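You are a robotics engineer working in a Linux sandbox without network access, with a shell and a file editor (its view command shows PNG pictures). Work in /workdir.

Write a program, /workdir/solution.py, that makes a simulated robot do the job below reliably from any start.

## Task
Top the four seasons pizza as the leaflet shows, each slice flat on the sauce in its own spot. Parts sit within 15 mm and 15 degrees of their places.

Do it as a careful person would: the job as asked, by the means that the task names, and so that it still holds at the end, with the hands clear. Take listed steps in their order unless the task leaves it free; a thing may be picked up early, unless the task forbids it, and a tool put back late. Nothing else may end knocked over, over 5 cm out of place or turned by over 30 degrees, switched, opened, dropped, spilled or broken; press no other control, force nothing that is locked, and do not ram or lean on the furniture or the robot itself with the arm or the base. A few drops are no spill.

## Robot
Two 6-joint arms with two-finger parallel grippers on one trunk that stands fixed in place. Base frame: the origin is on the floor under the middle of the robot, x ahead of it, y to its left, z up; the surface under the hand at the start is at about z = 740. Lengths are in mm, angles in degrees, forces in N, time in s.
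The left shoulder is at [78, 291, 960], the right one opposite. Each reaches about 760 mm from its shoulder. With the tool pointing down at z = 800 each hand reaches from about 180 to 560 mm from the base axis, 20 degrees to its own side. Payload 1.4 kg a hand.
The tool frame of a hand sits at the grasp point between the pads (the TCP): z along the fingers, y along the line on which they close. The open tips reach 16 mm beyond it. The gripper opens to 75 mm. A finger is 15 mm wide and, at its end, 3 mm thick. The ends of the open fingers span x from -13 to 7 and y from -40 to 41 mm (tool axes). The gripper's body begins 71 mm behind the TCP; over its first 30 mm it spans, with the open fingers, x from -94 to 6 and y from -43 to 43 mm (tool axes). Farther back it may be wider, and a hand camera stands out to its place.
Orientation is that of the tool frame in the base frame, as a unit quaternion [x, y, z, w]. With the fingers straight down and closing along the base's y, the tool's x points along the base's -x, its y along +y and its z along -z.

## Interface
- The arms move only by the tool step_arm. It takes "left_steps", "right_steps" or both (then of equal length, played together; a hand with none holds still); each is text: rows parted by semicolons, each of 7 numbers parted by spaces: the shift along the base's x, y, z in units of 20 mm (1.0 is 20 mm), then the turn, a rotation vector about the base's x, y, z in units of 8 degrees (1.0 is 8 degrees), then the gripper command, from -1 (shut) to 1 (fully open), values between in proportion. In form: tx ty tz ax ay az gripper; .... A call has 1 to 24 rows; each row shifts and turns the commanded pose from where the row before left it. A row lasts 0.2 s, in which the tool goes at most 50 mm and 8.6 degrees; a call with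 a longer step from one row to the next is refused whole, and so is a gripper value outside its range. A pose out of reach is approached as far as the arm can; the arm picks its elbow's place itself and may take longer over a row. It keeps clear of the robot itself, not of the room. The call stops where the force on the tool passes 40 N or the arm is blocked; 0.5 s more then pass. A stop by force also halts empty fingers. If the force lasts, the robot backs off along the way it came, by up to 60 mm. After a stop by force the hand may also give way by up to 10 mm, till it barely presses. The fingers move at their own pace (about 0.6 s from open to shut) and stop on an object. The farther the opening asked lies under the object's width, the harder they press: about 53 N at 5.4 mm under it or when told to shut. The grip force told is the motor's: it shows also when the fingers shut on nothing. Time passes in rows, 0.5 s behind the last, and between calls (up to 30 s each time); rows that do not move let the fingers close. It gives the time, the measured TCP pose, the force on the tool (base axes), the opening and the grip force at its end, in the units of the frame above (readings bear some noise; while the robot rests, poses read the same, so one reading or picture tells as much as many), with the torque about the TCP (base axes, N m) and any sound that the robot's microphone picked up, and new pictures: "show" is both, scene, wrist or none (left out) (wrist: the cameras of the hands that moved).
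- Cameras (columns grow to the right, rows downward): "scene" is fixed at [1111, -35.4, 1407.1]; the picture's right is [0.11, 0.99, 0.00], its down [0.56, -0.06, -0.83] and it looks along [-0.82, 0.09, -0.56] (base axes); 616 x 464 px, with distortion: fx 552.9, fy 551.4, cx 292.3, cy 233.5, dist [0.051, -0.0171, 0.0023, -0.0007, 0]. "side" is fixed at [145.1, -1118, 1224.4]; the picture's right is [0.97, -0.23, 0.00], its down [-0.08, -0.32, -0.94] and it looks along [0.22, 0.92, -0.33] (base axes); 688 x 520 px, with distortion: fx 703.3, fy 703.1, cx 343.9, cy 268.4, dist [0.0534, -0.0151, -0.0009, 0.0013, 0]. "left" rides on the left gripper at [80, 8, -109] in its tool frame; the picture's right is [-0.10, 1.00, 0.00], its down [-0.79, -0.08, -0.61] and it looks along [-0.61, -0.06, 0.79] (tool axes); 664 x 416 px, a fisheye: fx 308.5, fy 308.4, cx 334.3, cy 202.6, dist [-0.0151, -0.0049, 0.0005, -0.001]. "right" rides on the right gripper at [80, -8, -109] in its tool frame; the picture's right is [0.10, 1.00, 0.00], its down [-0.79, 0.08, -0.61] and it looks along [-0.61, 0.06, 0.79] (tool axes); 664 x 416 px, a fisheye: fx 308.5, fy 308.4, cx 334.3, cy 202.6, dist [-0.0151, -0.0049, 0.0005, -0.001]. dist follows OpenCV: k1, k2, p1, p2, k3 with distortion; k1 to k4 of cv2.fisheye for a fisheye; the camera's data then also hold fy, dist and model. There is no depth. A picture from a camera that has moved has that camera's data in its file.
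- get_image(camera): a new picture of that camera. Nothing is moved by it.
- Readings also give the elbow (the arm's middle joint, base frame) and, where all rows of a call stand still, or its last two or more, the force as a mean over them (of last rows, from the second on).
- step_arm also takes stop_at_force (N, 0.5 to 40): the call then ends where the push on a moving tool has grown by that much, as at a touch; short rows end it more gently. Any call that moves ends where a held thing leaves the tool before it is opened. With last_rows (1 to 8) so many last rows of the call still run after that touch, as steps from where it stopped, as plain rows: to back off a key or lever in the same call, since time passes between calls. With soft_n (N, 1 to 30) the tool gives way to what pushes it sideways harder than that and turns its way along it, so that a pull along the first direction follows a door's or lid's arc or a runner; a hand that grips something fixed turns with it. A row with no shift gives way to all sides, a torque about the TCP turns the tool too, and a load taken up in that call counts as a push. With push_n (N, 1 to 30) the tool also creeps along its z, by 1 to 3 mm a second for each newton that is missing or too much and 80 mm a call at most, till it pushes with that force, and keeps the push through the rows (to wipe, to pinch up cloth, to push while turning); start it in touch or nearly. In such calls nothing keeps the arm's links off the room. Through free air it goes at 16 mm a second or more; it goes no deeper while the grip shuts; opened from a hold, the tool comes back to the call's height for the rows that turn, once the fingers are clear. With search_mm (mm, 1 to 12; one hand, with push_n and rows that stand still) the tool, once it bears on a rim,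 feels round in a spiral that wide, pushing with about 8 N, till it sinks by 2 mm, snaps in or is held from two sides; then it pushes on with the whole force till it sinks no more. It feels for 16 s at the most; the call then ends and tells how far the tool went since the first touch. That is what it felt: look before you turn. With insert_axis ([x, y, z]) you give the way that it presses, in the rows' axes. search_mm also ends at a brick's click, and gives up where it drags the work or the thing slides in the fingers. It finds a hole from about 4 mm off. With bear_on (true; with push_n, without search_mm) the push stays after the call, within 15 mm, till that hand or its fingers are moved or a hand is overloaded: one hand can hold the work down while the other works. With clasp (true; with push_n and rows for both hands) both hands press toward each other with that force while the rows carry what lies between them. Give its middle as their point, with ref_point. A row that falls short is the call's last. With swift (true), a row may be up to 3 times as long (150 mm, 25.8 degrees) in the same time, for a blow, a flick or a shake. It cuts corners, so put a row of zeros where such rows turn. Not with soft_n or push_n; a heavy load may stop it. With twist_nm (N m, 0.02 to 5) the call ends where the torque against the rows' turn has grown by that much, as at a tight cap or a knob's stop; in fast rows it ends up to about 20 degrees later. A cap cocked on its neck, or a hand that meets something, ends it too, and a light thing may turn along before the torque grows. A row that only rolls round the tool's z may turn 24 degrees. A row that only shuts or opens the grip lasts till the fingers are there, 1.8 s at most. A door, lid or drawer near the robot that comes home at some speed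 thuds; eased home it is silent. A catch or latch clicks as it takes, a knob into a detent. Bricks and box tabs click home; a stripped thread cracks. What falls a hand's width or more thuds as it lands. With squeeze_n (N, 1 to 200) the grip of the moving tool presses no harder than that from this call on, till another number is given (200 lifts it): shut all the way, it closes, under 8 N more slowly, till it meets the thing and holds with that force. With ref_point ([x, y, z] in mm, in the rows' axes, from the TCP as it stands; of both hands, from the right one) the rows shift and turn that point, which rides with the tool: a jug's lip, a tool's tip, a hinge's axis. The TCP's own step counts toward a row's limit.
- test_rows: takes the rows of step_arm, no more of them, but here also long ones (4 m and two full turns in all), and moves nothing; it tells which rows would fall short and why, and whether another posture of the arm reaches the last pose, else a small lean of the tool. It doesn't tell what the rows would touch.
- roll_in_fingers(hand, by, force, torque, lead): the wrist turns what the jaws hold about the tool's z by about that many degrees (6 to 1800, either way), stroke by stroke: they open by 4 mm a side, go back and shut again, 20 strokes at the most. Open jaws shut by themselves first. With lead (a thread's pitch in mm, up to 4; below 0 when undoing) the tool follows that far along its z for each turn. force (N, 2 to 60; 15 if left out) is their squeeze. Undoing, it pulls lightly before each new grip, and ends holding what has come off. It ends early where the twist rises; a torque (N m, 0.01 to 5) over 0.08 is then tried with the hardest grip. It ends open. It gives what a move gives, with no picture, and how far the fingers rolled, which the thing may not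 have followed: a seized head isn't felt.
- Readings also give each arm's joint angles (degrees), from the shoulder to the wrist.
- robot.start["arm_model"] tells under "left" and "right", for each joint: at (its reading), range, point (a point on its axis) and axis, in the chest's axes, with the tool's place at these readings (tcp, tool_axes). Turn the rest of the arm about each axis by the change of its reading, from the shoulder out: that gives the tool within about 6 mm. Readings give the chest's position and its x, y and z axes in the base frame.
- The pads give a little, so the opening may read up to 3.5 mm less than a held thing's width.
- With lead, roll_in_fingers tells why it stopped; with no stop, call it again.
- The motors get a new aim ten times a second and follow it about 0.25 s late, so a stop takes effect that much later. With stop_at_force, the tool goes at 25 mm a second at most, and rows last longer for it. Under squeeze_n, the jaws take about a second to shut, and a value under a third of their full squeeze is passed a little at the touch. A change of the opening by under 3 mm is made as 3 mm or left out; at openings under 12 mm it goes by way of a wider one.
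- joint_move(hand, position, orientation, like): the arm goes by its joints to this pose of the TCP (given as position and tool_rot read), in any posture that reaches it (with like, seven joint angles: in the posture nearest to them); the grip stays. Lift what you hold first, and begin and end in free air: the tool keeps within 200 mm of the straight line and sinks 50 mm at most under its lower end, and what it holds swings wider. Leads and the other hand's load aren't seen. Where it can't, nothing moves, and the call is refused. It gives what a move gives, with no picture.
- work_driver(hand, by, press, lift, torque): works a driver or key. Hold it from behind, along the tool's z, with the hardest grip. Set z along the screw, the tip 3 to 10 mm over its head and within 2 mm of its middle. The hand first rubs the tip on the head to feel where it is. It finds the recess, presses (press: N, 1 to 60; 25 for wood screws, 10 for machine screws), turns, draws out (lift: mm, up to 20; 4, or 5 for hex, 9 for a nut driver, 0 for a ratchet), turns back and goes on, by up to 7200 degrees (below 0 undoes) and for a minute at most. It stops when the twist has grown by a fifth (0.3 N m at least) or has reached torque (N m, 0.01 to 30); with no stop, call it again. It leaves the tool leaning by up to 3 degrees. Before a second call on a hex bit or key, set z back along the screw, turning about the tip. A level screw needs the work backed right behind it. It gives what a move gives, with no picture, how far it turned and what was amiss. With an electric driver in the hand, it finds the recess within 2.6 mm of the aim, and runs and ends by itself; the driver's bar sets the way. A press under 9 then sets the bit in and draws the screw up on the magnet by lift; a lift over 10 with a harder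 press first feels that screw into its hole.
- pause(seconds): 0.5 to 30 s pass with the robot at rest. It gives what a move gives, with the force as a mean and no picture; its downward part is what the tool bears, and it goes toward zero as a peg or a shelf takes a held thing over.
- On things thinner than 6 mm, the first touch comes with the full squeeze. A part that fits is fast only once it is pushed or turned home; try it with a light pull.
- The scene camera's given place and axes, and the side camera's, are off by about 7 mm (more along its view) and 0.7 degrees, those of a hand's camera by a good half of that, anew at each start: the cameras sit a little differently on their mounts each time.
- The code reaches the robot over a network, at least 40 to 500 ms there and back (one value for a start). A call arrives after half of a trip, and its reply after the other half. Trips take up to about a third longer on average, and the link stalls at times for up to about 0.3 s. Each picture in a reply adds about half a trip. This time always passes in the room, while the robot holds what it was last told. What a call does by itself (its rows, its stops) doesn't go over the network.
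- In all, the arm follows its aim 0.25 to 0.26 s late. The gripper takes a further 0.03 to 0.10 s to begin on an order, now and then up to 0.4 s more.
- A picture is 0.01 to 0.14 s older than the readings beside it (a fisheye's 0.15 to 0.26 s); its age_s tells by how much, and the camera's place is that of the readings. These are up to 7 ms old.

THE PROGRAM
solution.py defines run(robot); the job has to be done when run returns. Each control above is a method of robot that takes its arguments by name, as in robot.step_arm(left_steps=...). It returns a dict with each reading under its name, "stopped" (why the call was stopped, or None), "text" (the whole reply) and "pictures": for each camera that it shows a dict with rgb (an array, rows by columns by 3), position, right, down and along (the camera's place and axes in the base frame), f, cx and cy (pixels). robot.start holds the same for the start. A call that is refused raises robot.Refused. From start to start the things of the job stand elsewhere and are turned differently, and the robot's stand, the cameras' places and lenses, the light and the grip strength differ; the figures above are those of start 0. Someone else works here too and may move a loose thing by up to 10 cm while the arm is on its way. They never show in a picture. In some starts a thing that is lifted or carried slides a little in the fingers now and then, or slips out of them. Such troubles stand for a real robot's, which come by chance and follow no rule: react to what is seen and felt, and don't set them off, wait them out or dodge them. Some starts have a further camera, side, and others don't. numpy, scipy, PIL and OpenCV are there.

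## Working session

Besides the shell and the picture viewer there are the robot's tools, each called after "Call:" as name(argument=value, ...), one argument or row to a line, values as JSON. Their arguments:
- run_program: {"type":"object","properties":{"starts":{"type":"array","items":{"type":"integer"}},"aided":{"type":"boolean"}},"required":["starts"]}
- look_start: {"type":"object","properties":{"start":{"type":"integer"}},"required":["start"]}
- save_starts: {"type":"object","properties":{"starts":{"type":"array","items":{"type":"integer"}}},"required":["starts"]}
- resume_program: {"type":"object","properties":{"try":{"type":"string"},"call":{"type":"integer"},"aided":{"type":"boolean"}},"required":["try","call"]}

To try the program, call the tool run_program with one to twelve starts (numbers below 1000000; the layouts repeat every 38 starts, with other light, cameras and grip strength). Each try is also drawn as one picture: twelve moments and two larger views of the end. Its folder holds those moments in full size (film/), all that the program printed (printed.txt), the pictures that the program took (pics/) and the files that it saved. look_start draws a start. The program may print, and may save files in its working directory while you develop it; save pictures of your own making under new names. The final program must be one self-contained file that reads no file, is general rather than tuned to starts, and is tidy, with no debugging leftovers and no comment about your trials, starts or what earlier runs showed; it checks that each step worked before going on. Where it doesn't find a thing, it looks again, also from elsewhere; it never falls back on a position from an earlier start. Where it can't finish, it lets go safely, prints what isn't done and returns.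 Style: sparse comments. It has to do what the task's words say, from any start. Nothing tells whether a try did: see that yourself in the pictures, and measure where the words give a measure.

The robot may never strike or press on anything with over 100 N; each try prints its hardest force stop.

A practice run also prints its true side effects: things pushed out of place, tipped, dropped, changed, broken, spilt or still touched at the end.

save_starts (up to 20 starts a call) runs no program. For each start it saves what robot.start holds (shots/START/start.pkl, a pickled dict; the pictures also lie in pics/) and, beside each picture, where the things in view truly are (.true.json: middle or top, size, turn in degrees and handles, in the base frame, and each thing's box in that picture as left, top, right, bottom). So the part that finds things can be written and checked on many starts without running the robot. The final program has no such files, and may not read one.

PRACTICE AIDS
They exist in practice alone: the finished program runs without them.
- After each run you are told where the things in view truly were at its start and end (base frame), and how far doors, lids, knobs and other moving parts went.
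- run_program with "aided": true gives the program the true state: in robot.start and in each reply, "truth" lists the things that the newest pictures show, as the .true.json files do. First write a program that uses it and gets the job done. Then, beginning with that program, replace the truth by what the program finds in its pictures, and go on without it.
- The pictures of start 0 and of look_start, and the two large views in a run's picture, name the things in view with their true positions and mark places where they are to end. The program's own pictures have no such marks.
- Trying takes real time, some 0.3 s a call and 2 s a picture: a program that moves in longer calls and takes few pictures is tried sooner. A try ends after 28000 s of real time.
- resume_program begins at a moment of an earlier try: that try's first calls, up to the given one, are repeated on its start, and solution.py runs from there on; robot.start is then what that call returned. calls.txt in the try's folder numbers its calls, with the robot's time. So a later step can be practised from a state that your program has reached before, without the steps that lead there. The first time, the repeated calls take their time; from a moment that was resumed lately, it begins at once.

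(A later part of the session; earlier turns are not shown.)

```bash
cd /workdir; cat src/f_hand.py
```

```text
def tool_pose(stance):
    """A stance is x and y between the pads, z of the fingertips, yaw and pitch."""
    R = attitude(*stance[3:])
    return stance[:3] - np.r_[(R @ PAD)[:2], min(R[2] @ NEAR_TIP, R[2] @ FAR_TIP)], R


def at_height(stance, z):
    return np.r_[stance[:2], z, stance[3:]]


def camera_pose(picture):
    axes = np.array([picture[key] for key in ("right", "down", "along")]).T
    return np.array(picture["position"]), Rotation.from_matrix(axes).as_matrix()


class Hand:
    """One arm, steered by where its fingers truly are."""

    def __init__(self, robot, side, world):
        self.robot, self.side, self.world = robot, side, world
        self.arm = Arm(robot.start, side)
        self.slots = np.arange(36) + 36 * (side == "right")
        self.outward = 1 if side == "left" else -1
        self.q, self.slack = self.arm.rest, np.zeros(6)
        self.read(robot.start)
        self.stay()
        self.opening, self.squeeze_limit = self.width, 200
        self.held = self.hold = self.origin = self.view = self.camera_slopes = None

        picture = robot.start["pictures"][side]
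        self.mount = self.nominal = joined(inverted(self.reading), camera_pose(picture))
        self.mount_fits = []
        self.find_mount(picture)
        view = View(picture, joined(self.pose(), self.mount))
        view.cover_gripper(self.pose(), self.width)
        self.gains = view.white_balance(WORK_AREA.mean(0), TABLE)

    def read(self, reply):
        def value(name):
            return reply[f"{self.side}_{name}"]

        self.reading = np.array(value("position")), Rotation.from_quat(value("tool_rot")).as_matrix()
        self.width, self.squeeze = value("width"), value("finger_force")
        q = np.radians(value("joint angles"))[self.arm.joints]
        turn = np.degrees(q - self.q)
        self.q, self.slack = q, np.where(abs(turn) > 0.15, np.sign(turn), self.slack)
        self.world.drift(self, norm(turn))

    def pose(self, change=0):
        true = self.arm.true_pose(self.q, self.slack, self.world.errors[self.slots] + change)
        return moved(self.reading, step_between(self.arm.forward(self.q)[:2], true))

    def stay(self):
        """Takes the place where the hand has stopped as the one it was sent to."""
        t, R = self.pose()
        angles = bearing(R[:, 1]) - 90, -np.degrees(np.arcsin(R[2, 0]))
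        self.command, self.target = self.reading, None
        self.stance = self.unwound(np.r_[t - tool_pose(np.r_[0, 0, 0, angles])[0], angles])

    def heading(self, xy):
        return bearing(xy - self.arm.foot[:2])

    def unwound(self, stance):
        heading = self.heading(stance[:2])
        return np.r_[stance[:3], heading + wrap(stance[3] - heading), stance[4]]

    def reaches(self, stance, margin=7):
        """Whether the arm can stand there, clear of the trunk and with its camera above all things."""
        goal = tool_pose(stance)
        camera = placed(goal, BULGES[0])
        if abs(wrap(stance[3] - self.heading(stance[:2]))) > 100 or self.world.room(camera[:2], camera[2] - 23) < 20:
            return False
        q = self.arm.inverse(goal, 0, self.world.errors[self.slots], margin)
        return q is not None and all((norm(np.maximum(placed(pose, BULGES)[:, ::2] - TRUNK_EDGE, 0)) > BULGE_ROOM).all()
                                     for pose in (goal, self.arm.forward(q)[:2]))

    def aim(self, stance, origin, again):
        """Joints and reading at a stance, and the command that gets there from `origin` against friction."""
        goal, errors = tool_pose(stance), self.world.errors[self.slots]
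        q = self.arm.inverse(goal, self.slack, errors, margin=0)
        if q is None:
            return self.q, *[moved(goal, step_between(self.pose(), self.reading))] * 2
        target, slopes = self.arm.forward(q)[:2], self.arm.slopes(q)
        way = np.clip(np.linalg.solve(slopes, step_between(origin, target)) / 0.15, -1, 1)
        target = moved(target, step_between(self.arm.true_pose(q, np.where(abs(way) < 1, self.slack, way), errors), goal))
        lead = self.arm.sticking(q)
        if again:
            lead = np.clip(np.sign(way) * np.linalg.solve(slopes, step_between(origin, self.command)), lead, lead + 0.3)
        return q, target, moved(target, slopes @ (lead * way))

    def send(self, poses, openings):
        """Commands a row for each pose. False if the robot stopped or fell short on the way."""
        rows = []
        for pose, opening in zip(poses, openings):
            step = step_between(self.command, pose) / np.repeat([20, 8], 3)
            rows.append(" ".join(f"{value:.4f}" for value in [*step, min(opening / 37.5 - 1, 1)]))
            self.command, self.opening = pose, opening
        for first in range(0, len(rows), 24):
            steps = {f"{self.side}_steps": ";".join(rows[first:first + 24])}
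            try:
                reply = self.robot.step_arm(**steps, squeeze_n=self.squeeze_limit)
                self.read(reply)
                failed = reply["stopped"] or f"{self.side} hand out of reach" in reply["text"]
            except self.robot.Refused as refusal:
                print("A move was refused:", refusal)
                failed = True
            if failed:
                self.stay()
                return False
        return True

    def move(self, *stances, pace=40, again=False):
        """Straight legs through the stances, at up to `pace` mm a row.

        A stretched arm lags and sways, so it goes slower and is given time to come to rest.
        """
        poses, q, target, command = [], self.q, self.reading, self.command
        for stance in stances:
            start, end, elbow = self.stance, self.unwound(stance), q[2]
            before = step_between(tool_pose(start), command)
            q, target, command = self.aim(end, target, again)
            whole, change = end - start, step_between(tool_pose(end), command) - before
            speed = pace * np.clip(np.degrees(min(elbow, q[2])) / 65, 0.6, 1)
            effort = max(norm(whole[:3] + change[:3]) / speed, (norm(whole[3:]) + norm(change[3:])) / 7.5)
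            count = int(np.ceil(effort + min(2, 2 * effort - 0.6))) or 1
            speeds = np.minimum(np.minimum(np.arange(count) + 1, count - np.arange(count)), 3)
            poses += [moved(tool_pose(start + part * whole), before + part * change)
                      for part in np.cumsum(speeds) / speeds.sum()]
            poses += [command] * 2 * int(q[2] < np.radians(48))
            self.stance = end
        self.target = target
        return self.send(poses, [self.opening] * len(poses))

    def miss(self):
        return step_between(self.pose(), tool_pose(self.stance))[:3]

    def shift(self, stance, within=1.5):
        """A short, slow and exact move. Gives the distance that is left."""
        for count in range(5):
            if not self.move(stance, pace=15, again=count > 0):
                return np.inf
            if norm(self.miss()) < within + 0.4 * count or count and self.miss()[2] < -6:
                break
        return norm(self.miss())

    def tow(self):
        """Makes up for the way by which a load has kept the hand back, then eases off."""
        for _ in range(2):
            half = np.r_[self.miss()[:2], 0, 0, 0, 0] / 2
            if norm(half) < 1.5:
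                break
            if not self.send([moved(self.command, half), moved(self.command, 2 * half)], [self.opening] * 2):
                return False
        return self.move(self.stance, pace=15)

    def rise(self, z=CLEAR, pace=20):
        return self.stance[2] > z - 1 or self.move(at_height(self.stance, z), pace=pace)

    def travel(self, stance):
        """Up, across and down."""
        legs = [at_height(self.stance, CLEAR)] * int(self.stance[2] < CLEAR - 1)
        legs += [at_height(stance, CLEAR)] * int(stance[2] < CLEAR - 1)
        return self.move(*legs, stance, pace=30 if self.held else 45)

    def set_fingers(self, *openings):
        self.send([self.command] * len(openings), openings)

    def open(self, opening):
        self.opening = opening
        for _ in range(3):
            if opening - self.width > 2 or self.width - opening > 3:
                self.set_fingers(opening)
        self.squeeze_limit = 200

    def shut(self):
        """Closes on the crust and keeps up a light squeeze. Gives the width of what is held."""
        self.squeeze_limit = 4
        for _ in range(3):
            self.set_fingers(0, 0, 0)
            if self.squeeze > 2:
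                break
        return self.width

    def pinch(self, width):
        """Closes on a soft slice by the opening alone.

        A set squeeze overshoots and dents it, and so does a step begun in touch. So the fingers
        stop short of it and then take their least step: one of 3 mm, made when over 2 are asked.
        """
        near = width + 1.8
        for count in range(9):
            self.set_fingers(near + 0.1 * (count % 3))
            reached = self.width
            clear = reached > near - 0.45 and self.squeeze < 0.4
            for step in (2.15, 2.4):
                if clear and self.width > reached - 1.2:
                    self.set_fingers(self.width - step)
            self.opening = self.width + 0.6
            if self.squeeze >= 1 or self.squeeze >= 0.4 and self.felt() >= 1:
                return True
            if self.width < reached - 1.2 or self.squeeze >= 0.4:
                near = self.width + 1.9 + self.squeeze / 2
            self.set_fingers(near + 7)
        return False

    def felt(self):
        self.set_fingers(self.opening)
        return self.squeeze

    def holds(self):
        """Whether the fingers still feel something; the reading is noisy, so a low one is repeated."""
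        return self.squeeze >= 0.35 or self.felt() >= 0.35 or self.felt() >= 0.35

    def find_mount(self, picture):
        """Tells from the fingers in its picture how the camera sits on the hand."""
        fit = Fingers(self.width).locate(View(picture, self.nominal))
        if fit.support > 0.75:
            self.mount_fits.append(step_between(self.nominal, joined(inverted(fit.pose), self.nominal)))
            self.mount = moved(self.nominal, np.median(self.mount_fits, axis=0))

    def settle(self):
        """Waits till the arm rests in free air, where a miss tells that the command isn't as known here."""
        for _ in range(3):
            before = self.reading[0]
            self.read(self.robot.pause(seconds=0.5))
            if norm(self.reading[0] - before) < 3:
                break
        if self.stance[2] > SAUCE + 12:
            off = np.clip(step_between(self.target or self.reading, self.reading), -3, 3)
            step = step_between(self.reading, self.command) + 0.2 * off
            self.command = moved(self.reading, self.arm.trailing(self.q, step))
        self.target = None

    def look(self):
        self.settle()  # a picture is older than the pose that comes with it
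        self.study(self.robot.get_image(camera=self.side)["pictures"][self.side])

    def study(self, picture):
        self.reading = joined(camera_pose(picture), inverted(self.nominal))
        if len(self.mount_fits) < 5 and self.width > 70:
            self.find_mount(picture)
        tool = self.pose()
        view = self.view = View(picture, joined(tool, self.mount), self.gains)
        view.cover_gripper(tool, self.width)
        self.camera_slopes = 100 * np.array([step_between(view.pose, joined(self.pose(change), self.mount))
                                             for change in 0.01 * np.eye(36)]).T
        if self.held:
            self.check_hold(view, tool)
        self.world.observe(self)

    def check_hold(self, view, tool):
        """Measures how the held slice, which gives a little, sits between the fingers."""
        thing, across = self.held, tool[1][:, 1]
        t, R = thing.pose = joined(tool, self.hold)
        natural = np.ptp(thing.shape.footprint @ (across @ R)[:2])
        squash = np.eye(3) - np.clip(1 - (self.width + 1) / natural, 0, 0.2) * np.outer(across, across)
        guess = t, squash @ R
        fit = (thing.shape.measure(view, guess, (2, 2, 1.5, 4, 4, 6))
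               or thing.shape.measure(view, thing.shape.align(view, guess), (5, 5, 3, 12, 12, 12)))
        if fit and norm(fit.pose[0] - t) < 15:
            thing.pose = fit.pose[0], Rotation.from_matrix(np.linalg.solve(squash, fit.pose[1])).as_matrix()
            thing.sightings = [(view, thing.pose)]
            self.hold = joined(inverted(tool), thing.pose)
        view.cover(thing.hull(), 3)
```

```bash
cd /workdir; cat src/a_geom.py src/b_arm.py src/c_view.py
```

```text
"""Tops the four seasons pizza as the leaflet shows.  Lengths in mm, base frame."""
import contextlib
import functools
import itertools

import cv2
import numpy as np
from scipy.linalg import block_diag
from scipy.optimize import lsq_linear
from scipy.spatial.transform import Rotation

UP = np.array([0.0, 0.0, 1.0])


def polar(radius, degrees):
    a = np.radians(degrees)
    return np.stack([radius * np.cos(a), radius * np.sin(a)], axis=-1)


def bearing(v):
    return np.degrees(np.arctan2(v[..., 1], v[..., 0]))


def wrap(degrees):
    return (degrees + 180.0) % 360.0 - 180.0


def turned(points, degrees):
    c, s = polar(1.0, degrees)
    return np.asarray(points) @ np.array([[c, s], [-s, c]])


def lifted(xy, z):
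    xy = np.asarray(xy, float)
    return np.concatenate([xy, np.broadcast_to(z, xy.shape[:-1])[..., None]], axis=-1)


def square(half, step):
    ticks = step * np.arange(-int(half / step), int(half / step) + 1)
    return np.stack(np.meshgrid(ticks, ticks, indexing="ij"), axis=-1)


def norm(v):
    return np.linalg.norm(v, axis=-1)


def unit(v):
    return v / np.maximum(norm(v), 1e-9)[..., None]


def spin(vector):
    return cv2.Rodrigues(np.asarray(vector, float))[0]


def spin_of(matrix):
    return Rotation.from_matrix(matrix).as_rotvec()


def moved(pose, step):
    """The pose shifted by step[:3] and turned in place by step[3:] degrees."""
    return pose[0] + step[:3], spin(np.radians(step[3:])) @ pose[1]


def carry(lever):
    """Takes a body's small shift and turn to those of a point `lever` away on it."""
    matrix = np.eye(6)
    matrix[:3, 3:] = np.radians(np.cross(np.eye(3), lever)).T
    return matrix


def step_between(old, new):
    return np.r_[new[0] - old[0], np.degrees(spin_of(new[1] @ np.linalg.inv(old[1])))]


def joined(outer, inner):
    return outer[0] + outer[1] @ inner[0], outer[1] @ inner[1]


def inverted(pose):
    return -pose[0] @ pose[1], pose[1].T


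def placed(pose, points):
    return pose[0] + np.asarray(points) @ pose[1].T


def attitude(yaw, pitch):
    """Tool axes with a level closing line, heading `yaw`, fingers `pitch` ahead of straight down."""
    return spin(UP * np.radians(yaw)) @ spin([0, -np.radians(pitch), 0]) @ np.diag([-1.0, 1.0, -1.0])


class Arm:
    """Kinematics of one arm: as its motors read, and as it truly stands."""

    # Mean and spread of: joint zeros, sag, backlash, tool shift and turn, base shift and turn,
    # and what is left over in the present posture.
    ERROR_MEAN = np.r_[[0] * 6, 0, .05, .05, .04, .04, 0, -.12, 0, 0, -.02, -.06, -.05,
                       0, 0, -3, [0] * 3, 0, 0, -3, 0, -.8, 0, [0] * 6]
    ERROR_SPREAD = np.r_[.5, .6, .6, 3, 2.5, 3.5, 0, [.05] * 4, 0, [.04] * 6,
                         [1.5] * 3, [.4] * 3, 12, 6, 5, [.5] * 3, [.6] * 3, [.1] * 3]
    LINK_KG = np.array([0, 1.4, 1.0, 0.5, 0.4, 0.7])
    WEIGHTS = np.repeat([1, 3.5], 3)  # of a millimetre and a degree

    def __init__(self, start, side):
        model = start["arm_model"][side]
        chest, axes = np.array(start["chest position"]), np.array(start["chest axes"])
        self.joints = [i for i, (low, high) in enumerate(model["range"]) if high > low]
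        self.rest = np.radians(model["at"])[self.joints]
        self.limits = np.radians(model["range"])[self.joints]
        self.points = np.array(model["point"])[self.joints] @ axes + chest
        self.axes = unit(np.array(model["axis"])[self.joints] @ axes)
        self.tcp = np.array(model["tcp"]) @ axes + chest
        self.tool = Rotation.from_matrix((np.array(model["tool_axes"]) @ axes).T).as_matrix()
        self.foot = self.points[0]

    def forward(self, q):
        R, t, points, axes = np.eye(3), np.zeros(3), [], []
        for point, axis, angle in zip(self.points, self.axes, q - self.rest):
            points.append(R @ point + t)
            axes.append(R @ axis)
            R = R @ spin(axis * angle)
            t = points[-1] - R @ point
        return R @ self.tcp + t, R @ self.tool, np.array(points), np.array(axes)

    def slopes(self, q):
        """The tool's shift and turn for a degree of each joint."""
        t, _, points, axes = self.forward(q)
        return np.vstack([np.radians(np.cross(axes, t - points).T), axes.T])

    @staticmethod
    def sticking(q):
        """Degrees by which friction makes the joints trail their aim."""
        return np.array([0.17, 0.24 + 0.27 * q[1], 0.26, 0.22, 0.18, 0.2])

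    def trailing(self, q, step):
        """As much of a step from the tool to its command as friction can account for."""
        slopes, most = self.slopes(q), self.sticking(q) + 0.15
        return slopes @ lsq_linear(slopes * self.WEIGHTS[:, None], step * self.WEIGHTS, (-most, most), "bvls").x

    def true_pose(self, q, slack, errors):
        """The tool's pose at these readings; `slack` is the way each joint last turned."""
        zeros, sag, play, at_tool, at_base, rest = errors.reshape(6, 6)
        t, R, points, axes = self.forward(q)
        middles = np.vstack([(points[:3] + points[1:4]) / 2, points[4:], t + R @ [-44, 0, -100]])
        levers = (middles[None] - points[:, None]) @ np.cross(np.eye(3), -0.00981 * UP)
        torques = np.triu(np.einsum("jki,ji->jk", levers, axes)) @ self.LINK_KG
        t, R = self.forward(q + np.radians(zeros + sag * torques + play * slack))[:2]
        lean = spin(np.radians(at_base[3:]))
        t = lean @ (t + R @ at_tool[:3] - self.foot) + self.foot + at_base[:3] + rest[:3]
        return t, spin(np.radians(rest[3:])) @ lean @ R @ spin(np.radians(at_tool[3:]))

    def inverse(self, goal, slack, errors, margin):
        """Readings that truly give a pose, with the elbow bent and off the limits, or None."""
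        low, high = self.limits.T + np.radians([[margin], [-margin]])
        low[2] = np.radians(23 + 3 * margin)
        heading = bearing(goal[0] - self.foot)
        roll = wrap(bearing(goal[1][:, 1]) - 90 - heading)
        q = np.radians([heading * self.axes[0, 2], 40, 70, 50, 90, roll * self.axes[5, 2]])
        nearest = np.inf
        for count in range(25):
            q = np.clip(q, low, high)
            miss = step_between(self.true_pose(q, slack, errors), goal) * self.WEIGHTS
            if norm(miss) < 0.3:
                return q
            if count > 4 and norm(miss) > 0.9 * nearest:
                return None
            nearest = norm(miss)
            J = np.degrees(self.slopes(q)) * self.WEIGHTS[:, None]
            step = np.linalg.solve(J.T @ J + 25 * np.eye(6), J.T @ miss)
            q = q + step * min(1.0, 0.5 / abs(step).max())
        return None


# A finger's corners in tool axes, y counted outward from its pad.
NEAR_TIP, FAR_TIP = np.array([7.4, 2.05, 13.35]), np.array([-5.3, 0.0, 16.6])
KNEE, SHOULDER = np.array([8.5, 6.2, -14.7]), np.array([8.7, 20.7, -50.0])
FAR_EDGE = np.array([-48.2, 0.0, -45.0])
PAD = np.array([1.0, 0.0, 10.0])
# The camera's middle and the corners of the gripper's body, and the room they need from the trunk.
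BULGES = np.array([[87, 0, -119], [6, 43, -71], [6, -43, -71], [-94, 43, -71], [-94, -43, -71]])
BULGE_ROOM = np.array([42, 32, 32, 32, 32])


def eye_of(view, pose):
    return placed(inverted(pose), view.pose[0])


def aside(view, sighted, pose):
    """How far a pose lies from the line of sight to another."""
    return norm(np.cross(pose[0] - view.pose[0], unit(sighted[0] - view.pose[0])))


def tints(rgb):
    """Log colour: red over green, blue over green, and brightness."""
    log = np.log(rgb + 6)
    return log[..., 0] - log[..., 1], log[..., 2] - log[..., 1], log.mean(-1)


class View:
    """A picture of a hand's fisheye camera, which stands at `pose`."""

    def __init__(self, picture, pose, gains=1.0):
        self.pose = pose
        self.focal = np.array([picture["f"], picture["fy"]])
        self.middle = np.array([picture["cx"], picture["cy"]])
        self.lens = np.r_[np.array(picture["dist"], float)[::-1], 1.0]
        self.rgb = (picture["rgb"] * gains).astype(np.float32)
        rows, columns = np.indices(self.rgb.shape[:2])
        inside = np.hypot(columns - self.middle[0], rows - self.middle[1]) < 1.02 * self.focal[0]
        self.free = np.pad(inside[3:-3, 3:-3], 3).astype(np.uint8)

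    def project(self, points):
        c = (points - self.pose[0]) @ self.pose[1]
        across = np.maximum(norm(c[..., :2]), 1e-9)
        angle = np.minimum(np.arctan2(across, c[..., 2]), 1.5)
        radius = angle * np.polyval(self.lens, angle ** 2)
        return c[..., :2] * (radius / across)[..., None] * self.focal + self.middle

    def sample(self, pixels, image=None):
        image = self.rgb if image is None else image
        grid = np.asarray(pixels, np.float32)
        shape = grid.shape[:-1]
        values = cv2.remap(image, grid.reshape(-1, shape[-1], 2), None, cv2.INTER_LINEAR)
        return values.reshape(shape + image.shape[2:])

    def shows(self, pixels):
        return self.sample(pixels, self.free) > 0

    def cover(self, points, border=2):
        hull = cv2.convexHull(self.project(points).round().astype(np.int32))
        cv2.fillConvexPoly(self.free, hull, 0)
        cv2.polylines(self.free, [hull], True, 0, 2 * border)

    @contextlib.contextmanager
    def without(self, hulls):
        free = self.free.copy()
        for hull in hulls:
            self.cover(hull)
        yield
        self.free = free

    def cover_gripper(self, tool, opening):
        tip = [NEAR_TIP, NEAR_TIP * [1, 0, 1], FAR_TIP, KNEE, FAR_EDGE]
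        root = [KNEE, SHOULDER, [9, 28, -62], [9, 28, -75], [-66, 0, -70], FAR_EDGE]
        for part in (tip, root):
            for side in (1, -1):
                self.cover(placed(tool, (np.array(part) + [0, opening / 2, 0]) * [1, side, 1]))
        self.free[int(self.project(placed(tool, [9, 0, -56]))[1]):] = 0

    def from_above(self, middle, z, half, step=1.0):
        """The level plane z round `middle`: its points, their colours, and which are in sight."""
        points = middle + square(half, step)
        pixels = self.project(lifted(points, z))
        return points, self.sample(pixels), self.shows(pixels)

    def white_balance(self, middle, z):
        """Gains that make the commonest grey of a level plane neutral."""
        _, colours, seen = self.from_above(middle, z, 300, 6)
        tint, grey = np.stack(tints(colours[seen])[:2], axis=-1), np.zeros(2)
        for radius in (0.3, 0.2, 0.1, 0.06, 0.04):
            alike = tint[norm(tint - grey) < radius]
            grey = np.median(alike, axis=0) if len(alike) else grey
        return np.exp([-grey[0], 0, -grey[1]])

    def edges(self, points, tangents, falling, reach):
        """Where `falling` of the colours drops most steeply across an outline.

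        Gives the pixels, the outward normals there, and how far each can be trusted (0 to 1).
        """
        pixels = self.project(points)
        along = unit(self.project(points + 0.1 * tangents) - pixels)
        normals = np.c_[-along[:, 1], along[:, 0]]
        offsets = np.arange(-reach - 2, reach + 2.1, 0.5)
        lines = pixels[:, None] + offsets[:, None] * normals[:, None]
        colours = (self.sample(lines + 0.7 * along[:, None]) + self.sample(lines - 0.7 * along[:, None])) / 2
        level = falling(colours)
        drop = level[:, :-4] - level[:, 4:]
        before = level[:, :5].max(1, keepdims=True) - np.c_[level[:, :1], level[:, :-5]]
        k = (drop / (1 + np.maximum(before / 25, 0) ** 2)).argmax(1)
        i, last = np.arange(len(k)), drop.shape[1] - 2
        for _ in range(4):
            k = np.clip(k, 1, last)
            k += np.stack([drop[i, k - 1], drop[i, k], drop[i, k + 1]]).argmax(0) - 1
        peaked = (k >= 1) & (k <= last)
        k = np.clip(k, 1, last)
        a, b, c = drop[i, k - 1], drop[i, k], drop[i, k + 1]
        offset = offsets[k + 2] + 0.25 * np.clip((a - c) / np.minimum(a - 2 * b + c, -1e-6), -2, 2)
        found = pixels + offset[:, None] * normals
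        return found, normals, np.clip(b / 10 - 0.3, 0, 1) * peaked * self.shows(found)


class Fit:
    """The pose at which a shape's outline best matches a picture, searched from a guess."""

    def __init__(self, view, shape, guess, spread, reaches=(7, 4, 3, 2)):
        self.pose = guess
        prior = np.diag(1 / np.square(spread))
        for reach in reaches:
            local, found, normals, trust = shape.match(view, self.pose, reach)

            def misses(pose):
                return ((view.project(placed(pose, local)) - found) * normals).sum(1)

            miss = misses(self.pose)
            J = np.array([misses(moved(self.pose, d)) - miss for d in 0.01 * np.eye(6)]).T * 100
            step, away = np.zeros(6), step_between(guess, self.pose)
            for scale in np.geomspace(reach, reach / 4, 5):
                weight = trust / (1 + ((miss + J @ step) / scale) ** 2) / shape.blur ** 2
                self.information = J.T * weight @ J
                step = -np.linalg.solve(self.information + prior, J.T @ (weight * miss) + prior @ away)
            self.pose = moved(self.pose, step)
        miss = miss + J @ step
        self.pull = J.T @ (weight * miss)
        in_sight = view.shows(view.project(placed(self.pose, local)))
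        self.sight = in_sight.mean()
        self.support = ((abs(miss) < 1) * np.minimum(2 * trust, 1)).sum() / max(in_sight.sum(), 1)


class Outlined:
    """A shape known by `points` on its outline, their `tangents`, and what is `falling` across it."""

    blur = 0.5

    def outline(self, eye):
        return self.points, self.tangents

    def match(self, view, pose, reach):
        points, tangents = self.outline(eye_of(view, pose))
        return points, *view.edges(placed(pose, points), tangents @ pose[1].T, self.falling(view, pose), reach)


class Fingers(Outlined):
    def __init__(self, opening):
        pad_tip = NEAR_TIP * [1, 0, 1]
        runs = [(pad_tip, NEAR_TIP, .4, .6, 3), (NEAR_TIP, KNEE, .08, .92, 12),
                (KNEE, SHOULDER, .08, .85, 10), (FAR_TIP, pad_tip, .3, .7, 3),
                (FAR_EDGE, FAR_TIP, .3, .95, 12)]
        points = np.vstack([a + np.linspace(low, high, n)[:, None] * (b - a) for a, b, low, high, n in runs])
        tangents = np.vstack([[unit(a - b)] * n for a, b, _, _, n in runs])
        points[:, 1] += opening / 2
        self.points = np.vstack([points, points * [1, -1, 1]])
        self.tangents = np.vstack([tangents, tangents * [-1, 1, -1]])

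    def falling(self, view, pose):
        return lambda colours: -colours.mean(-1)

    def locate(self, view):
        """Their pose in a view whose camera stands at its nominal place in tool axes."""
        pixels = view.project(self.points)
        along = unit(view.project(self.points + 0.1 * self.tangents) - pixels)
        out = 4 * np.c_[-along[:, 1], along[:, 0]]
        shifts = np.mgrid[-16:17:1.5, -16:17:1.5, -8:9:8].reshape(3, -1).T @ view.pose[1].T
        pixels = view.project(self.points + shifts[:, None])
        contrast = tints(view.sample(pixels + out))[2] - tints(view.sample(pixels - out))[2]
        shift = shifts[np.clip(contrast, -0.3, 0.4).sum(1).argmax()]
        return Fit(view, self, (shift, np.eye(3)), [6, 6, 6, .3, .3, .3], (8, 5, 3, 2, 2))
```

```bash
cd /workdir; cat src/d_shapes.py
```

```text
TABLE, TRAY, BOARD_TOP, SAUCE = 740.0, 744.0, 753.0, 761.0
SINK = 1.0  # of a slice into the sauce
CLEAR = 792.0  # fingertips at this height carry a slice over the crust and the toppings
LOOSE = (8, 8, 8, 5, 5, 15)  # how far a fit may stray from its guess: shift and turn
WORK_AREA = np.array([[165, -520], [780, 640]])
TRUNK_EDGE = np.array([150.0, 840.0])  # x and z


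def ring_kernel(inner, outer, step):
    radii = norm(square(outer, step))
    kernel = ((radii >= inner) & (radii <= outer)).astype(np.float32)
    return kernel / kernel.sum()


def filtered(image, kernel):
    return cv2.filter2D(image.astype(np.float32), -1, kernel, borderType=cv2.BORDER_CONSTANT)


def peaks(score, least):
    """Rows and columns of the local maxima, the highest first."""
    score = score.astype(np.float32)
    rows, columns = np.nonzero((score > least) & (score == cv2.dilate(score, np.ones((13, 13)))))
    order = np.argsort(-score[rows, columns])
    return rows[order], columns[order]


def mean_over(image, seen, kernel):
    """The kernel's mean of the pixels in sight, and their share."""
    share = filtered(seen, kernel)
    return filtered(image * seen[..., None], kernel) / np.maximum(share, 1e-3)[..., None], share


class Disc(Outlined):
    """A round thing known by its size and tint. Its frame sits in the middle of its face."""

    turns = (0,)
    within, beyond = 0.85, 1.5
    least_sight, least_support = 0.5, 0.65
    turn_doubt, sight_range, rise = (2.0, 2.0, 100.0), 450, 0
    channels = np.eye(3, dtype=np.float32)

    def __init__(self, name, radius, face, height, red, blue):
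        self.name, self.radius, self.face, self.height = name, radius, face, height
        self.red, self.blue = red, blue
        self.core, self.halo = face - 2, radius + 4
        angles = np.arange(0, 360, 7.5)
        self.footprint = polar(radius, np.arange(0, 360, 5))
        self.points, self.tangents = lifted(polar(face, angles), 0), lifted(polar(1, angles + 90), 0)

    def distance(self, xy):
        return norm(xy) - self.radius

    def colour(self, view, pose, scale):
        """The usual colour along the outline, drawn at this scale."""
        pixels = view.project(placed(pose, self.outline(eye_of(view, pose))[0] * [scale, scale, 1]))
        colours = view.sample(pixels)[view.shows(pixels)]
        return np.median(colours, axis=0) if len(colours) else np.zeros(3)

    def falling(self, view, pose):
        face = self.colour(view, pose, self.within)
        return lambda colours: -norm(colours - face)

    def tinted(self, face):
        red, blue, _ = tints(face)
        return (red > self.red[0]) & (red < self.red[1]) & (blue > self.blue[0]) & (blue < self.blue[1])

    def contrast(self, log_face, log_ground):
        return norm((log_face - log_ground) @ self.channels)

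    def stands_out(self, view, pose):
        face, ground = (self.colour(view, pose, scale) for scale in (self.within, self.beyond))
        return self.tinted(face) * self.contrast(np.log(face + 6), np.log(ground + 6))

    def looks_right(self, view, pose):
        return self.stands_out(view, pose) > 0.1

    def patches(self, view, middle, z, span):
        """Places near `middle` with an even patch of this size and tint, the clearest first."""
        step = max(1.5, self.face / 25)
        points, colours, seen = view.from_above(middle, z, span + self.halo, step)
        log = np.log(colours + 6)
        squares = norm(log @ self.channels) ** 2
        means, share = mean_over(np.dstack([log, squares]), seen, ring_kernel(0, self.core, step))
        face = means[..., :3]
        mottle = np.sqrt(abs(means[..., 3] - norm(face @ self.channels) ** 2))
        smooth, known = mean_over(log, seen, ring_kernel(0, 1.5 * step, step))
        near = (norm(points - middle) < span) & (norm(points - view.pose[0][:2]) < 1.6 * (view.pose[0][2] - z))
        i, j = np.nonzero(self.tinted(np.exp(face) - 6) & (share > 0.5) & near)
        di, dj = polar(self.halo / step, np.arange(0, 360, 30)[:, None]).round().astype(int).transpose(2, 0, 1)
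        around = np.clip(i + di, 0, len(log) - 1), np.clip(j + dj, 0, len(log) - 1)
        known = known[around] > 0.9
        contrast = np.sort(np.where(known, self.contrast(face[i, j], smooth[around]), 0.25), axis=0)
        score = np.zeros(seen.shape, np.float32)
        score[i, j] = (contrast[1:6].mean(0) - 0.5 * mottle[i, j]) * (known.sum(0) > 5)
        return points[peaks(score, 0.04)]

    def align(self, view, pose, span=10):
        """The shift and turn of a rough pose that give the most contrast along the outline."""
        falling = self.falling(view, pose)
        shifts = lifted(square(span, 2).reshape(-1, 2), 0)
        choices = []
        for turn in self.turns:
            trial = moved(pose, np.r_[0, 0, 0, turn * UP])
            points, tangents = self.outline(eye_of(view, trial))
            inner, outer = (view.project(placed(trial, points + side * np.cross(tangents, UP)) + shifts[:, None])
                            for side in (-2, 2))
            drop = np.clip(falling(view.sample(inner)) - falling(view.sample(outer)), -40, 40)
            score = (drop * view.shows(inner) * view.shows(outer)).sum(1)
            choices.append((score.max(), (trial[0] + shifts[score.argmax()], trial[1])))
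        return max(choices, key=lambda choice: choice[0])[1]

    def measure(self, view, guess, spread=LOOSE, reaches=(7, 4, 3, 2)):
        """The fit from a close guess, or None if the picture doesn't bear it out."""
        fit = Fit(view, self, guess, spread, reaches)
        good = fit.sight > self.least_sight and fit.support > self.least_support
        return fit if good and self.looks_right(view, fit.pose) else None

    def bias(self, view, pose):
        """Covariance of the errors that all points of an outline share."""
        ray = pose[0] - view.pose[0]
        pixel = self.blur * norm(ray) / view.focal[0]
        shift = (0.6 * pixel) ** 2 * (np.eye(3) + np.outer(ray, ray) / self.face ** 2)
        return block_diag(shift, np.diag(np.square(self.turn_doubt)))

    def search(self, view, middle, z, span, tries=4):
        for place in self.patches(view, middle, z, span)[:tries]:
            fit = self.measure(view, self.align(view, (lifted(place, z), np.eye(3))))
            if fit:
                yield fit


class Pale(Disc):
    def contrast(self, log_face, log_ground):
        return (log_face - log_ground)[..., :2].mean(-1)


class Seeds:
    """The five seed chambers in a tomato's face."""

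    blur = 0.4
    YELLOW = np.array([-0.2, 1.0, -0.8], np.float32)
    CHAMBER, TURNS = np.array([10.15, 0]), np.arange(0, 360, 72)

    def __init__(self):
        seeds = [-0.5, 2.4], [-0.5, -2.4], [1.8, 0]
        self.template = np.float32(sum(np.exp(-norm(square(5.5, 0.25) - seed) ** 2 / 2.5) for seed in seeds))
        self.grids = lifted([turned(self.CHAMBER + square(9, 0.25), turn) for turn in self.TURNS], 0)
        self.points = lifted(polar(self.CHAMBER[0], np.repeat(self.TURNS, 2)), 0)

    def match(self, view, pose, reach):
        found, scores = [], []
        for pixels in view.project(placed(pose, self.grids)):
            score = cv2.matchTemplate(view.sample(pixels) @ self.YELLOW, self.template, cv2.TM_CCOEFF_NORMED)
            row, column = np.add(np.unravel_index(score.argmax(), score.shape), len(self.template) // 2)
            found += [pixels[row, column]] * 2
            scores += [score.max()] * 2
        trust = np.clip((np.array(scores) - 0.4) / 0.3, 0, 1) * view.shows(found)
        return self.points, np.array(found), np.tile(np.eye(2), (5, 1)), trust

    def rosettes(self, view, middle, z, span):
        """Places and turns at which a ring shows five even beats of yellow."""
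        points, colours, seen = view.from_above(middle, z, span + 25)
        fine, coarse = (mean_over(colours, seen, ring_kernel(0, radius, 1))[0] for radius in (3, 7))
        beats, ring = (fine - coarse) @ self.YELLOW * seen, ring_kernel(8, 13, 1)
        phases = polar(1, 5 * bearing(square(13, 1)))
        wave = np.dstack([filtered(beats, ring * phases[..., k]) for k in (0, 1)])
        score = norm(wave) * np.sqrt(2 / (filtered(beats ** 2, ring) + 1))
        best = peaks(score * (norm(points - middle) < span), 0.5)
        return zip(points[best], bearing(wave[best]) / 5)


class Tomato(Disc):
    """Its outline is lost against the sauce, where only its seeds tell."""

    SEEDS = Seeds()

    def looks_right(self, view, pose):
        face, ground = (tints(self.colour(view, pose, scale))[0] for scale in (self.within, self.beyond))
        return super().looks_right(view, pose) and ground < min(0.35, face - 0.15)

    def by_seeds(self, view, pose, span, spread, tries):
        for place, turn in list(self.SEEDS.rosettes(view, pose[0][:2], pose[0][2], span))[:tries]:
            turn = wrap(5 * (turn - bearing(pose[1][:, 0]))) / 5
            guess = lifted(place, pose[0][2]), pose[1] @ spin(UP * np.radians(turn))
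            fit = Fit(view, self.SEEDS, guess, spread, (4, 3, 3))
            if fit.sight > self.least_sight and fit.support > 0.75 and self.tinted(self.colour(view, fit.pose, 0.85)):
                yield fit

    def measure(self, view, guess, spread=LOOSE):
        return next(self.by_seeds(view, guess, 8, spread, 1), None) or super().measure(view, guess, spread)

    def search(self, view, middle, z, span, tries=4):
        yield from self.by_seeds(view, (lifted(middle, z), np.eye(3)), min(span, 250), LOOSE, tries)
        yield from super().search(view, middle, z, span, tries)


class Olive(Disc):
    """A dark barrel, seen by its silhouette and by the black hole in its face."""

    blur = 0.8
    beyond, least_support, sight_range = 1.6, 0.55, 340
    PROFILE = np.array([[7.8, 0], [9.2, -2.5], [9.2, -8.9], [7.3, -11]])  # radius and z
    HOLE = 3.4

    def outline(self, eye):
        outward = np.cross(self.tangents, UP)
        radius, z = self.PROFILE[(self.PROFILE @ [[eye[2]] * len(outward), -outward @ eye]).argmax(0)].T
        return radius[:, None] * outward + z[:, None] * UP, self.tangents

    def falling(self, view, pose):
        ground = self.colour(view, pose, self.beyond)
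        return lambda colours: np.maximum(ground - colours, 0).max(-1)

    def match(self, view, pose, reach):
        rim, tangents = self.points[::2] * self.HOLE / self.face, self.tangents[::2] @ pose[1].T
        hole = view.edges(placed(pose, rim), tangents, lambda colours: -40 * tints(colours)[2], reach)
        return [np.concatenate(pair) for pair in zip(super().match(view, pose, reach), (rim, *hole))]

    def ring(self, view, pose, radius):
        return view.sample(view.project(placed(pose, self.points * radius / self.face)))

    def stands_out(self, view, pose):
        face = np.median(self.ring(view, pose, 5.8), axis=0)
        ground = self.colour(view, pose, self.beyond)
        return self.tinted(face) * (np.log(ground + 6) - np.log(face + 6)).max()

    def looks_right(self, view, pose):
        hole, face = (tints(self.ring(view, pose, radius))[2] for radius in (2, 5.8))
        return super().looks_right(view, pose) and hole.min() < np.percentile(face, 10) - 0.12

    def patches(self, view, middle, z, span):
        points, colours, seen = view.from_above(middle, z, span + self.halo, 1.25)
        log = np.log(colours + 6)
        log = np.dstack([log, log[..., 1] ** 2])
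        (hole, _), (face, share), (ground, _) = (mean_over(log, seen, ring_kernel(*radii, 1.25))
                                                 for radii in ((0, 2.6), (4.9, 7), (11, 15)))
        mottle = np.sqrt(abs(face[..., 3] - face[..., 1] ** 2))
        score = np.minimum((face - hole)[..., 1], 0.8) + np.minimum((ground - face)[..., :3].max(-1), 0.6) - 2 * mottle
        near = (norm(points - middle) < span) & (norm(points - view.pose[0][:2]) < 3.5 * (view.pose[0][2] - z))
        return points[peaks(score * self.tinted(np.exp(face[..., :3]) - 6) * (share > 0.7) * near, 0.15)]

    def align(self, view, pose, span=10):
        places = self.patches(view, pose[0][:2], pose[0][2], span)
        return (lifted(places[0], pose[0][2]), pose[1]) if len(places) else pose

    def measure(self, view, guess, spread=LOOSE):
        return super().measure(view, self.align(view, guess, 6), spread, (3, 3, 2, 2))


class Mushroom(Disc):
    """A half round cap toward its x, on a square stem."""

    turns = range(0, 360, 15)
    within, least_support, turn_doubt = 0.3, 0.75, (2.0, 2.0, 2.0)
    channels = np.array([[1.5, 1], [0, -1], [-1.5, 0]], np.float32)
    EDGE, STEM = -3.5, 13.0

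    def __init__(self, *sizes):
        super().__init__(*sizes)
        self.core, self.halo = 8, 26
        stem, angles = self.STEM, np.linspace(-80, 80, 24)
        runs = [([0, 17], [0, 9]), ([-3, stem / 2], [-11, stem / 2]), ([-stem, 4.5], [-stem, -4.5]),
                ([-11, -stem / 2], [-3, -stem / 2]), ([0, -9], [0, -17])]
        points = np.vstack([polar(self.face, angles)] + [np.linspace(a, b, 5) for a, b in runs])
        tangents = np.vstack([polar(1, angles + 90)] + [[unit(np.subtract(b, a))] * 5 for a, b in runs])
        self.points, self.tangents = lifted(points + [self.EDGE, 0], 0), lifted(tangents, 0)
        corners = [[-stem, stem / 2], [-stem, -stem / 2]]
        self.footprint = np.vstack([polar(self.radius, np.arange(-90, 91, 5)), corners]) + [self.EDGE, 0]

    def distance(self, xy):
        xy = xy - [self.EDGE, 0]
        cap = np.maximum(norm(xy) - self.radius, -xy[..., 0])
        return np.minimum(cap, abs(xy + [self.STEM / 2, 0]).max(-1) - self.STEM / 2)


class Wide(Disc):
    """A disc that others hide in part, found by the tint of a band inside its outline."""

    def patches(self, view, middle, z, span):
        points, colours, seen = view.from_above(middle, z, span + self.face + 15, 3.0)
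        own = np.where(self.tinted(colours), 1.0, -self.against) * seen
        inner = filtered(own, ring_kernel(self.face - self.band, self.face, 3.0))
        outer = filtered(own, ring_kernel(self.face + 1, self.face + 15, 3.0))
        score = (inner - np.maximum(outer, -inner)) * (norm(points - middle) < span) * (inner > 0)
        return points[peaks(score, 0.02)][:2]


class Base(Wide):
    """The pizza base, seen by the foot of its crust, whose waves tell how it is turned."""

    least_sight, least_support = 0.25, 0.5
    within, beyond, band, against = 0.97, 1.1, 30, 0.5
    turn_doubt, sight_range, rise = (0.3, 0.3, 0.3), 480, 9

    def __init__(self, *sizes):
        super().__init__(*sizes)
        angles = np.arange(0, 360, 3.0)
        self.points = lifted(polar(self.face + self.waves(angles), angles), 0)
        self.tangents = unit(np.roll(self.points, -1, 0) - np.roll(self.points, 1, 0))

    @staticmethod
    def waves(degrees):
        a = np.radians(degrees)
        return 0.65 * np.cos(5 * a) - 0.25 * np.cos(11 * a) + 0.42 * np.sin(11 * a)

    def distance(self, xy):
        return abs(norm(xy) - 116) - 9.5

    def outline(self, eye):
        bare = np.cross(self.tangents, UP) @ eye - self.face < 0.35 * eye[2]
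        bare[::20] |= ~bare.any()
        return self.points[bare], self.tangents[bare]

    def falling(self, view, pose):
        return lambda colours: colours @ np.array([0.7, -1.5, 0.5])

    def centred(self, view, pose, span):
        return Fit(view, self, super().align(view, pose, span), [15, 15, 20, 5, 5, 0.1], (14, 9, 6, 4)).pose

    def measure(self, view, guess):
        fits = [super().measure(view, guess)]
        if not fits[0] or fits[0].support < 0.8:
            fits.append(super().measure(view, self.centred(view, guess, 16)))
        return max(filter(None, fits), key=lambda fit: fit.support, default=None)

    def align(self, view, pose, span=10):
        pose = self.centred(view, pose, span)
        points, tangents = self.outline(eye_of(view, pose))
        angles = bearing(points)
        circle = [placed(pose, lifted(polar(self.face + more, angles), 0)) for more in (0, 1)]
        found, normals, trust = view.edges(circle[0], tangents @ pose[1].T, self.falling(view, pose), 4)
        pixels = view.project(circle[0])
        scale = ((view.project(circle[1]) - pixels) * normals).sum(1)
        turns = np.arange(0, 360, 2.0)
        misses = ((found - pixels) * normals).sum(1) - scale * self.waves(angles - turns[:, None])
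        smooth = np.c_[scale, polar(scale, angles), polar(scale, 2 * angles)] * trust[:, None]
        misses = misses * trust - misses * trust @ np.linalg.pinv(smooth).T @ smooth.T
        cost = np.log1p((misses / 0.5) ** 2).sum(1)
        return moved(pose, np.r_[0, 0, 0, turns[cost.argmin()] * UP])


class Board(Wide):
    """Mostly hidden under the base, so that only an arc of it shows."""

    blur = 1.0
    least_sight, least_support = 0.2, 0.6
    within, beyond, band, against = 0.97, 1.05, 15, 1.0

    def falling(self, view, pose):
        return lambda colours: colours[..., 0] - colours[..., 2]

    def measure(self, view, guess):
        return super().measure(view, guess, (12, 12, 6, 1, 1, 1), (10, 6, 4, 3))


BASE = Base("base", 125, 105.6, 8, (0.3, 1.6), (-0.45, 0.15))
BOARD = Board("board", 136, 136, 13, (0.15, 0.58), (-0.9, -0.2))
MOZZARELLA = Pale("mozzarella", 22.75, 22.4, 13, (-0.07, 0.15), (-0.18, 0.02))
TOMATO = Tomato("tomato", 19.75, 19.1, 11, (0.22, 1.4), (-0.55, 0.1))
MUSHROOM = Mushroom("mushroom", 20.3, 18.4, 11, (-0.02, 0.26), (-0.36, -0.04))
COURGETTE = Pale("courgette", 18, 15.5, 11, (-0.22, 0.09), (-0.7, -0.11))
OLIVE = Olive("olive", 9.95, 8.8, 11, (-0.2, 0.45), (-0.25, 0.28))

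# The leaflet's steps in their order, with the places it shows: distance and bearing from the
# middle of the base, 0 degrees being up in the leaflet and straight ahead of the robot.
LEAFLET = [(MOZZARELLA, [(0, 0)]),
           (TOMATO, [(47.5, 45), (83.5, 64), (83.5, 26)]),
           (MUSHROOM, [(46.2, -46.6), (82.7, -65.1), (81.9, -26.6)]),
           (COURGETTE, [(47.5, -135), (83.5, -116), (83.5, -154)]),
           (OLIVE, [(49.5, 135), (84, 112), (84, 135), (84, 158)])]
LEAFLET_UP = 90.0  # in the frame of the base's waves
```

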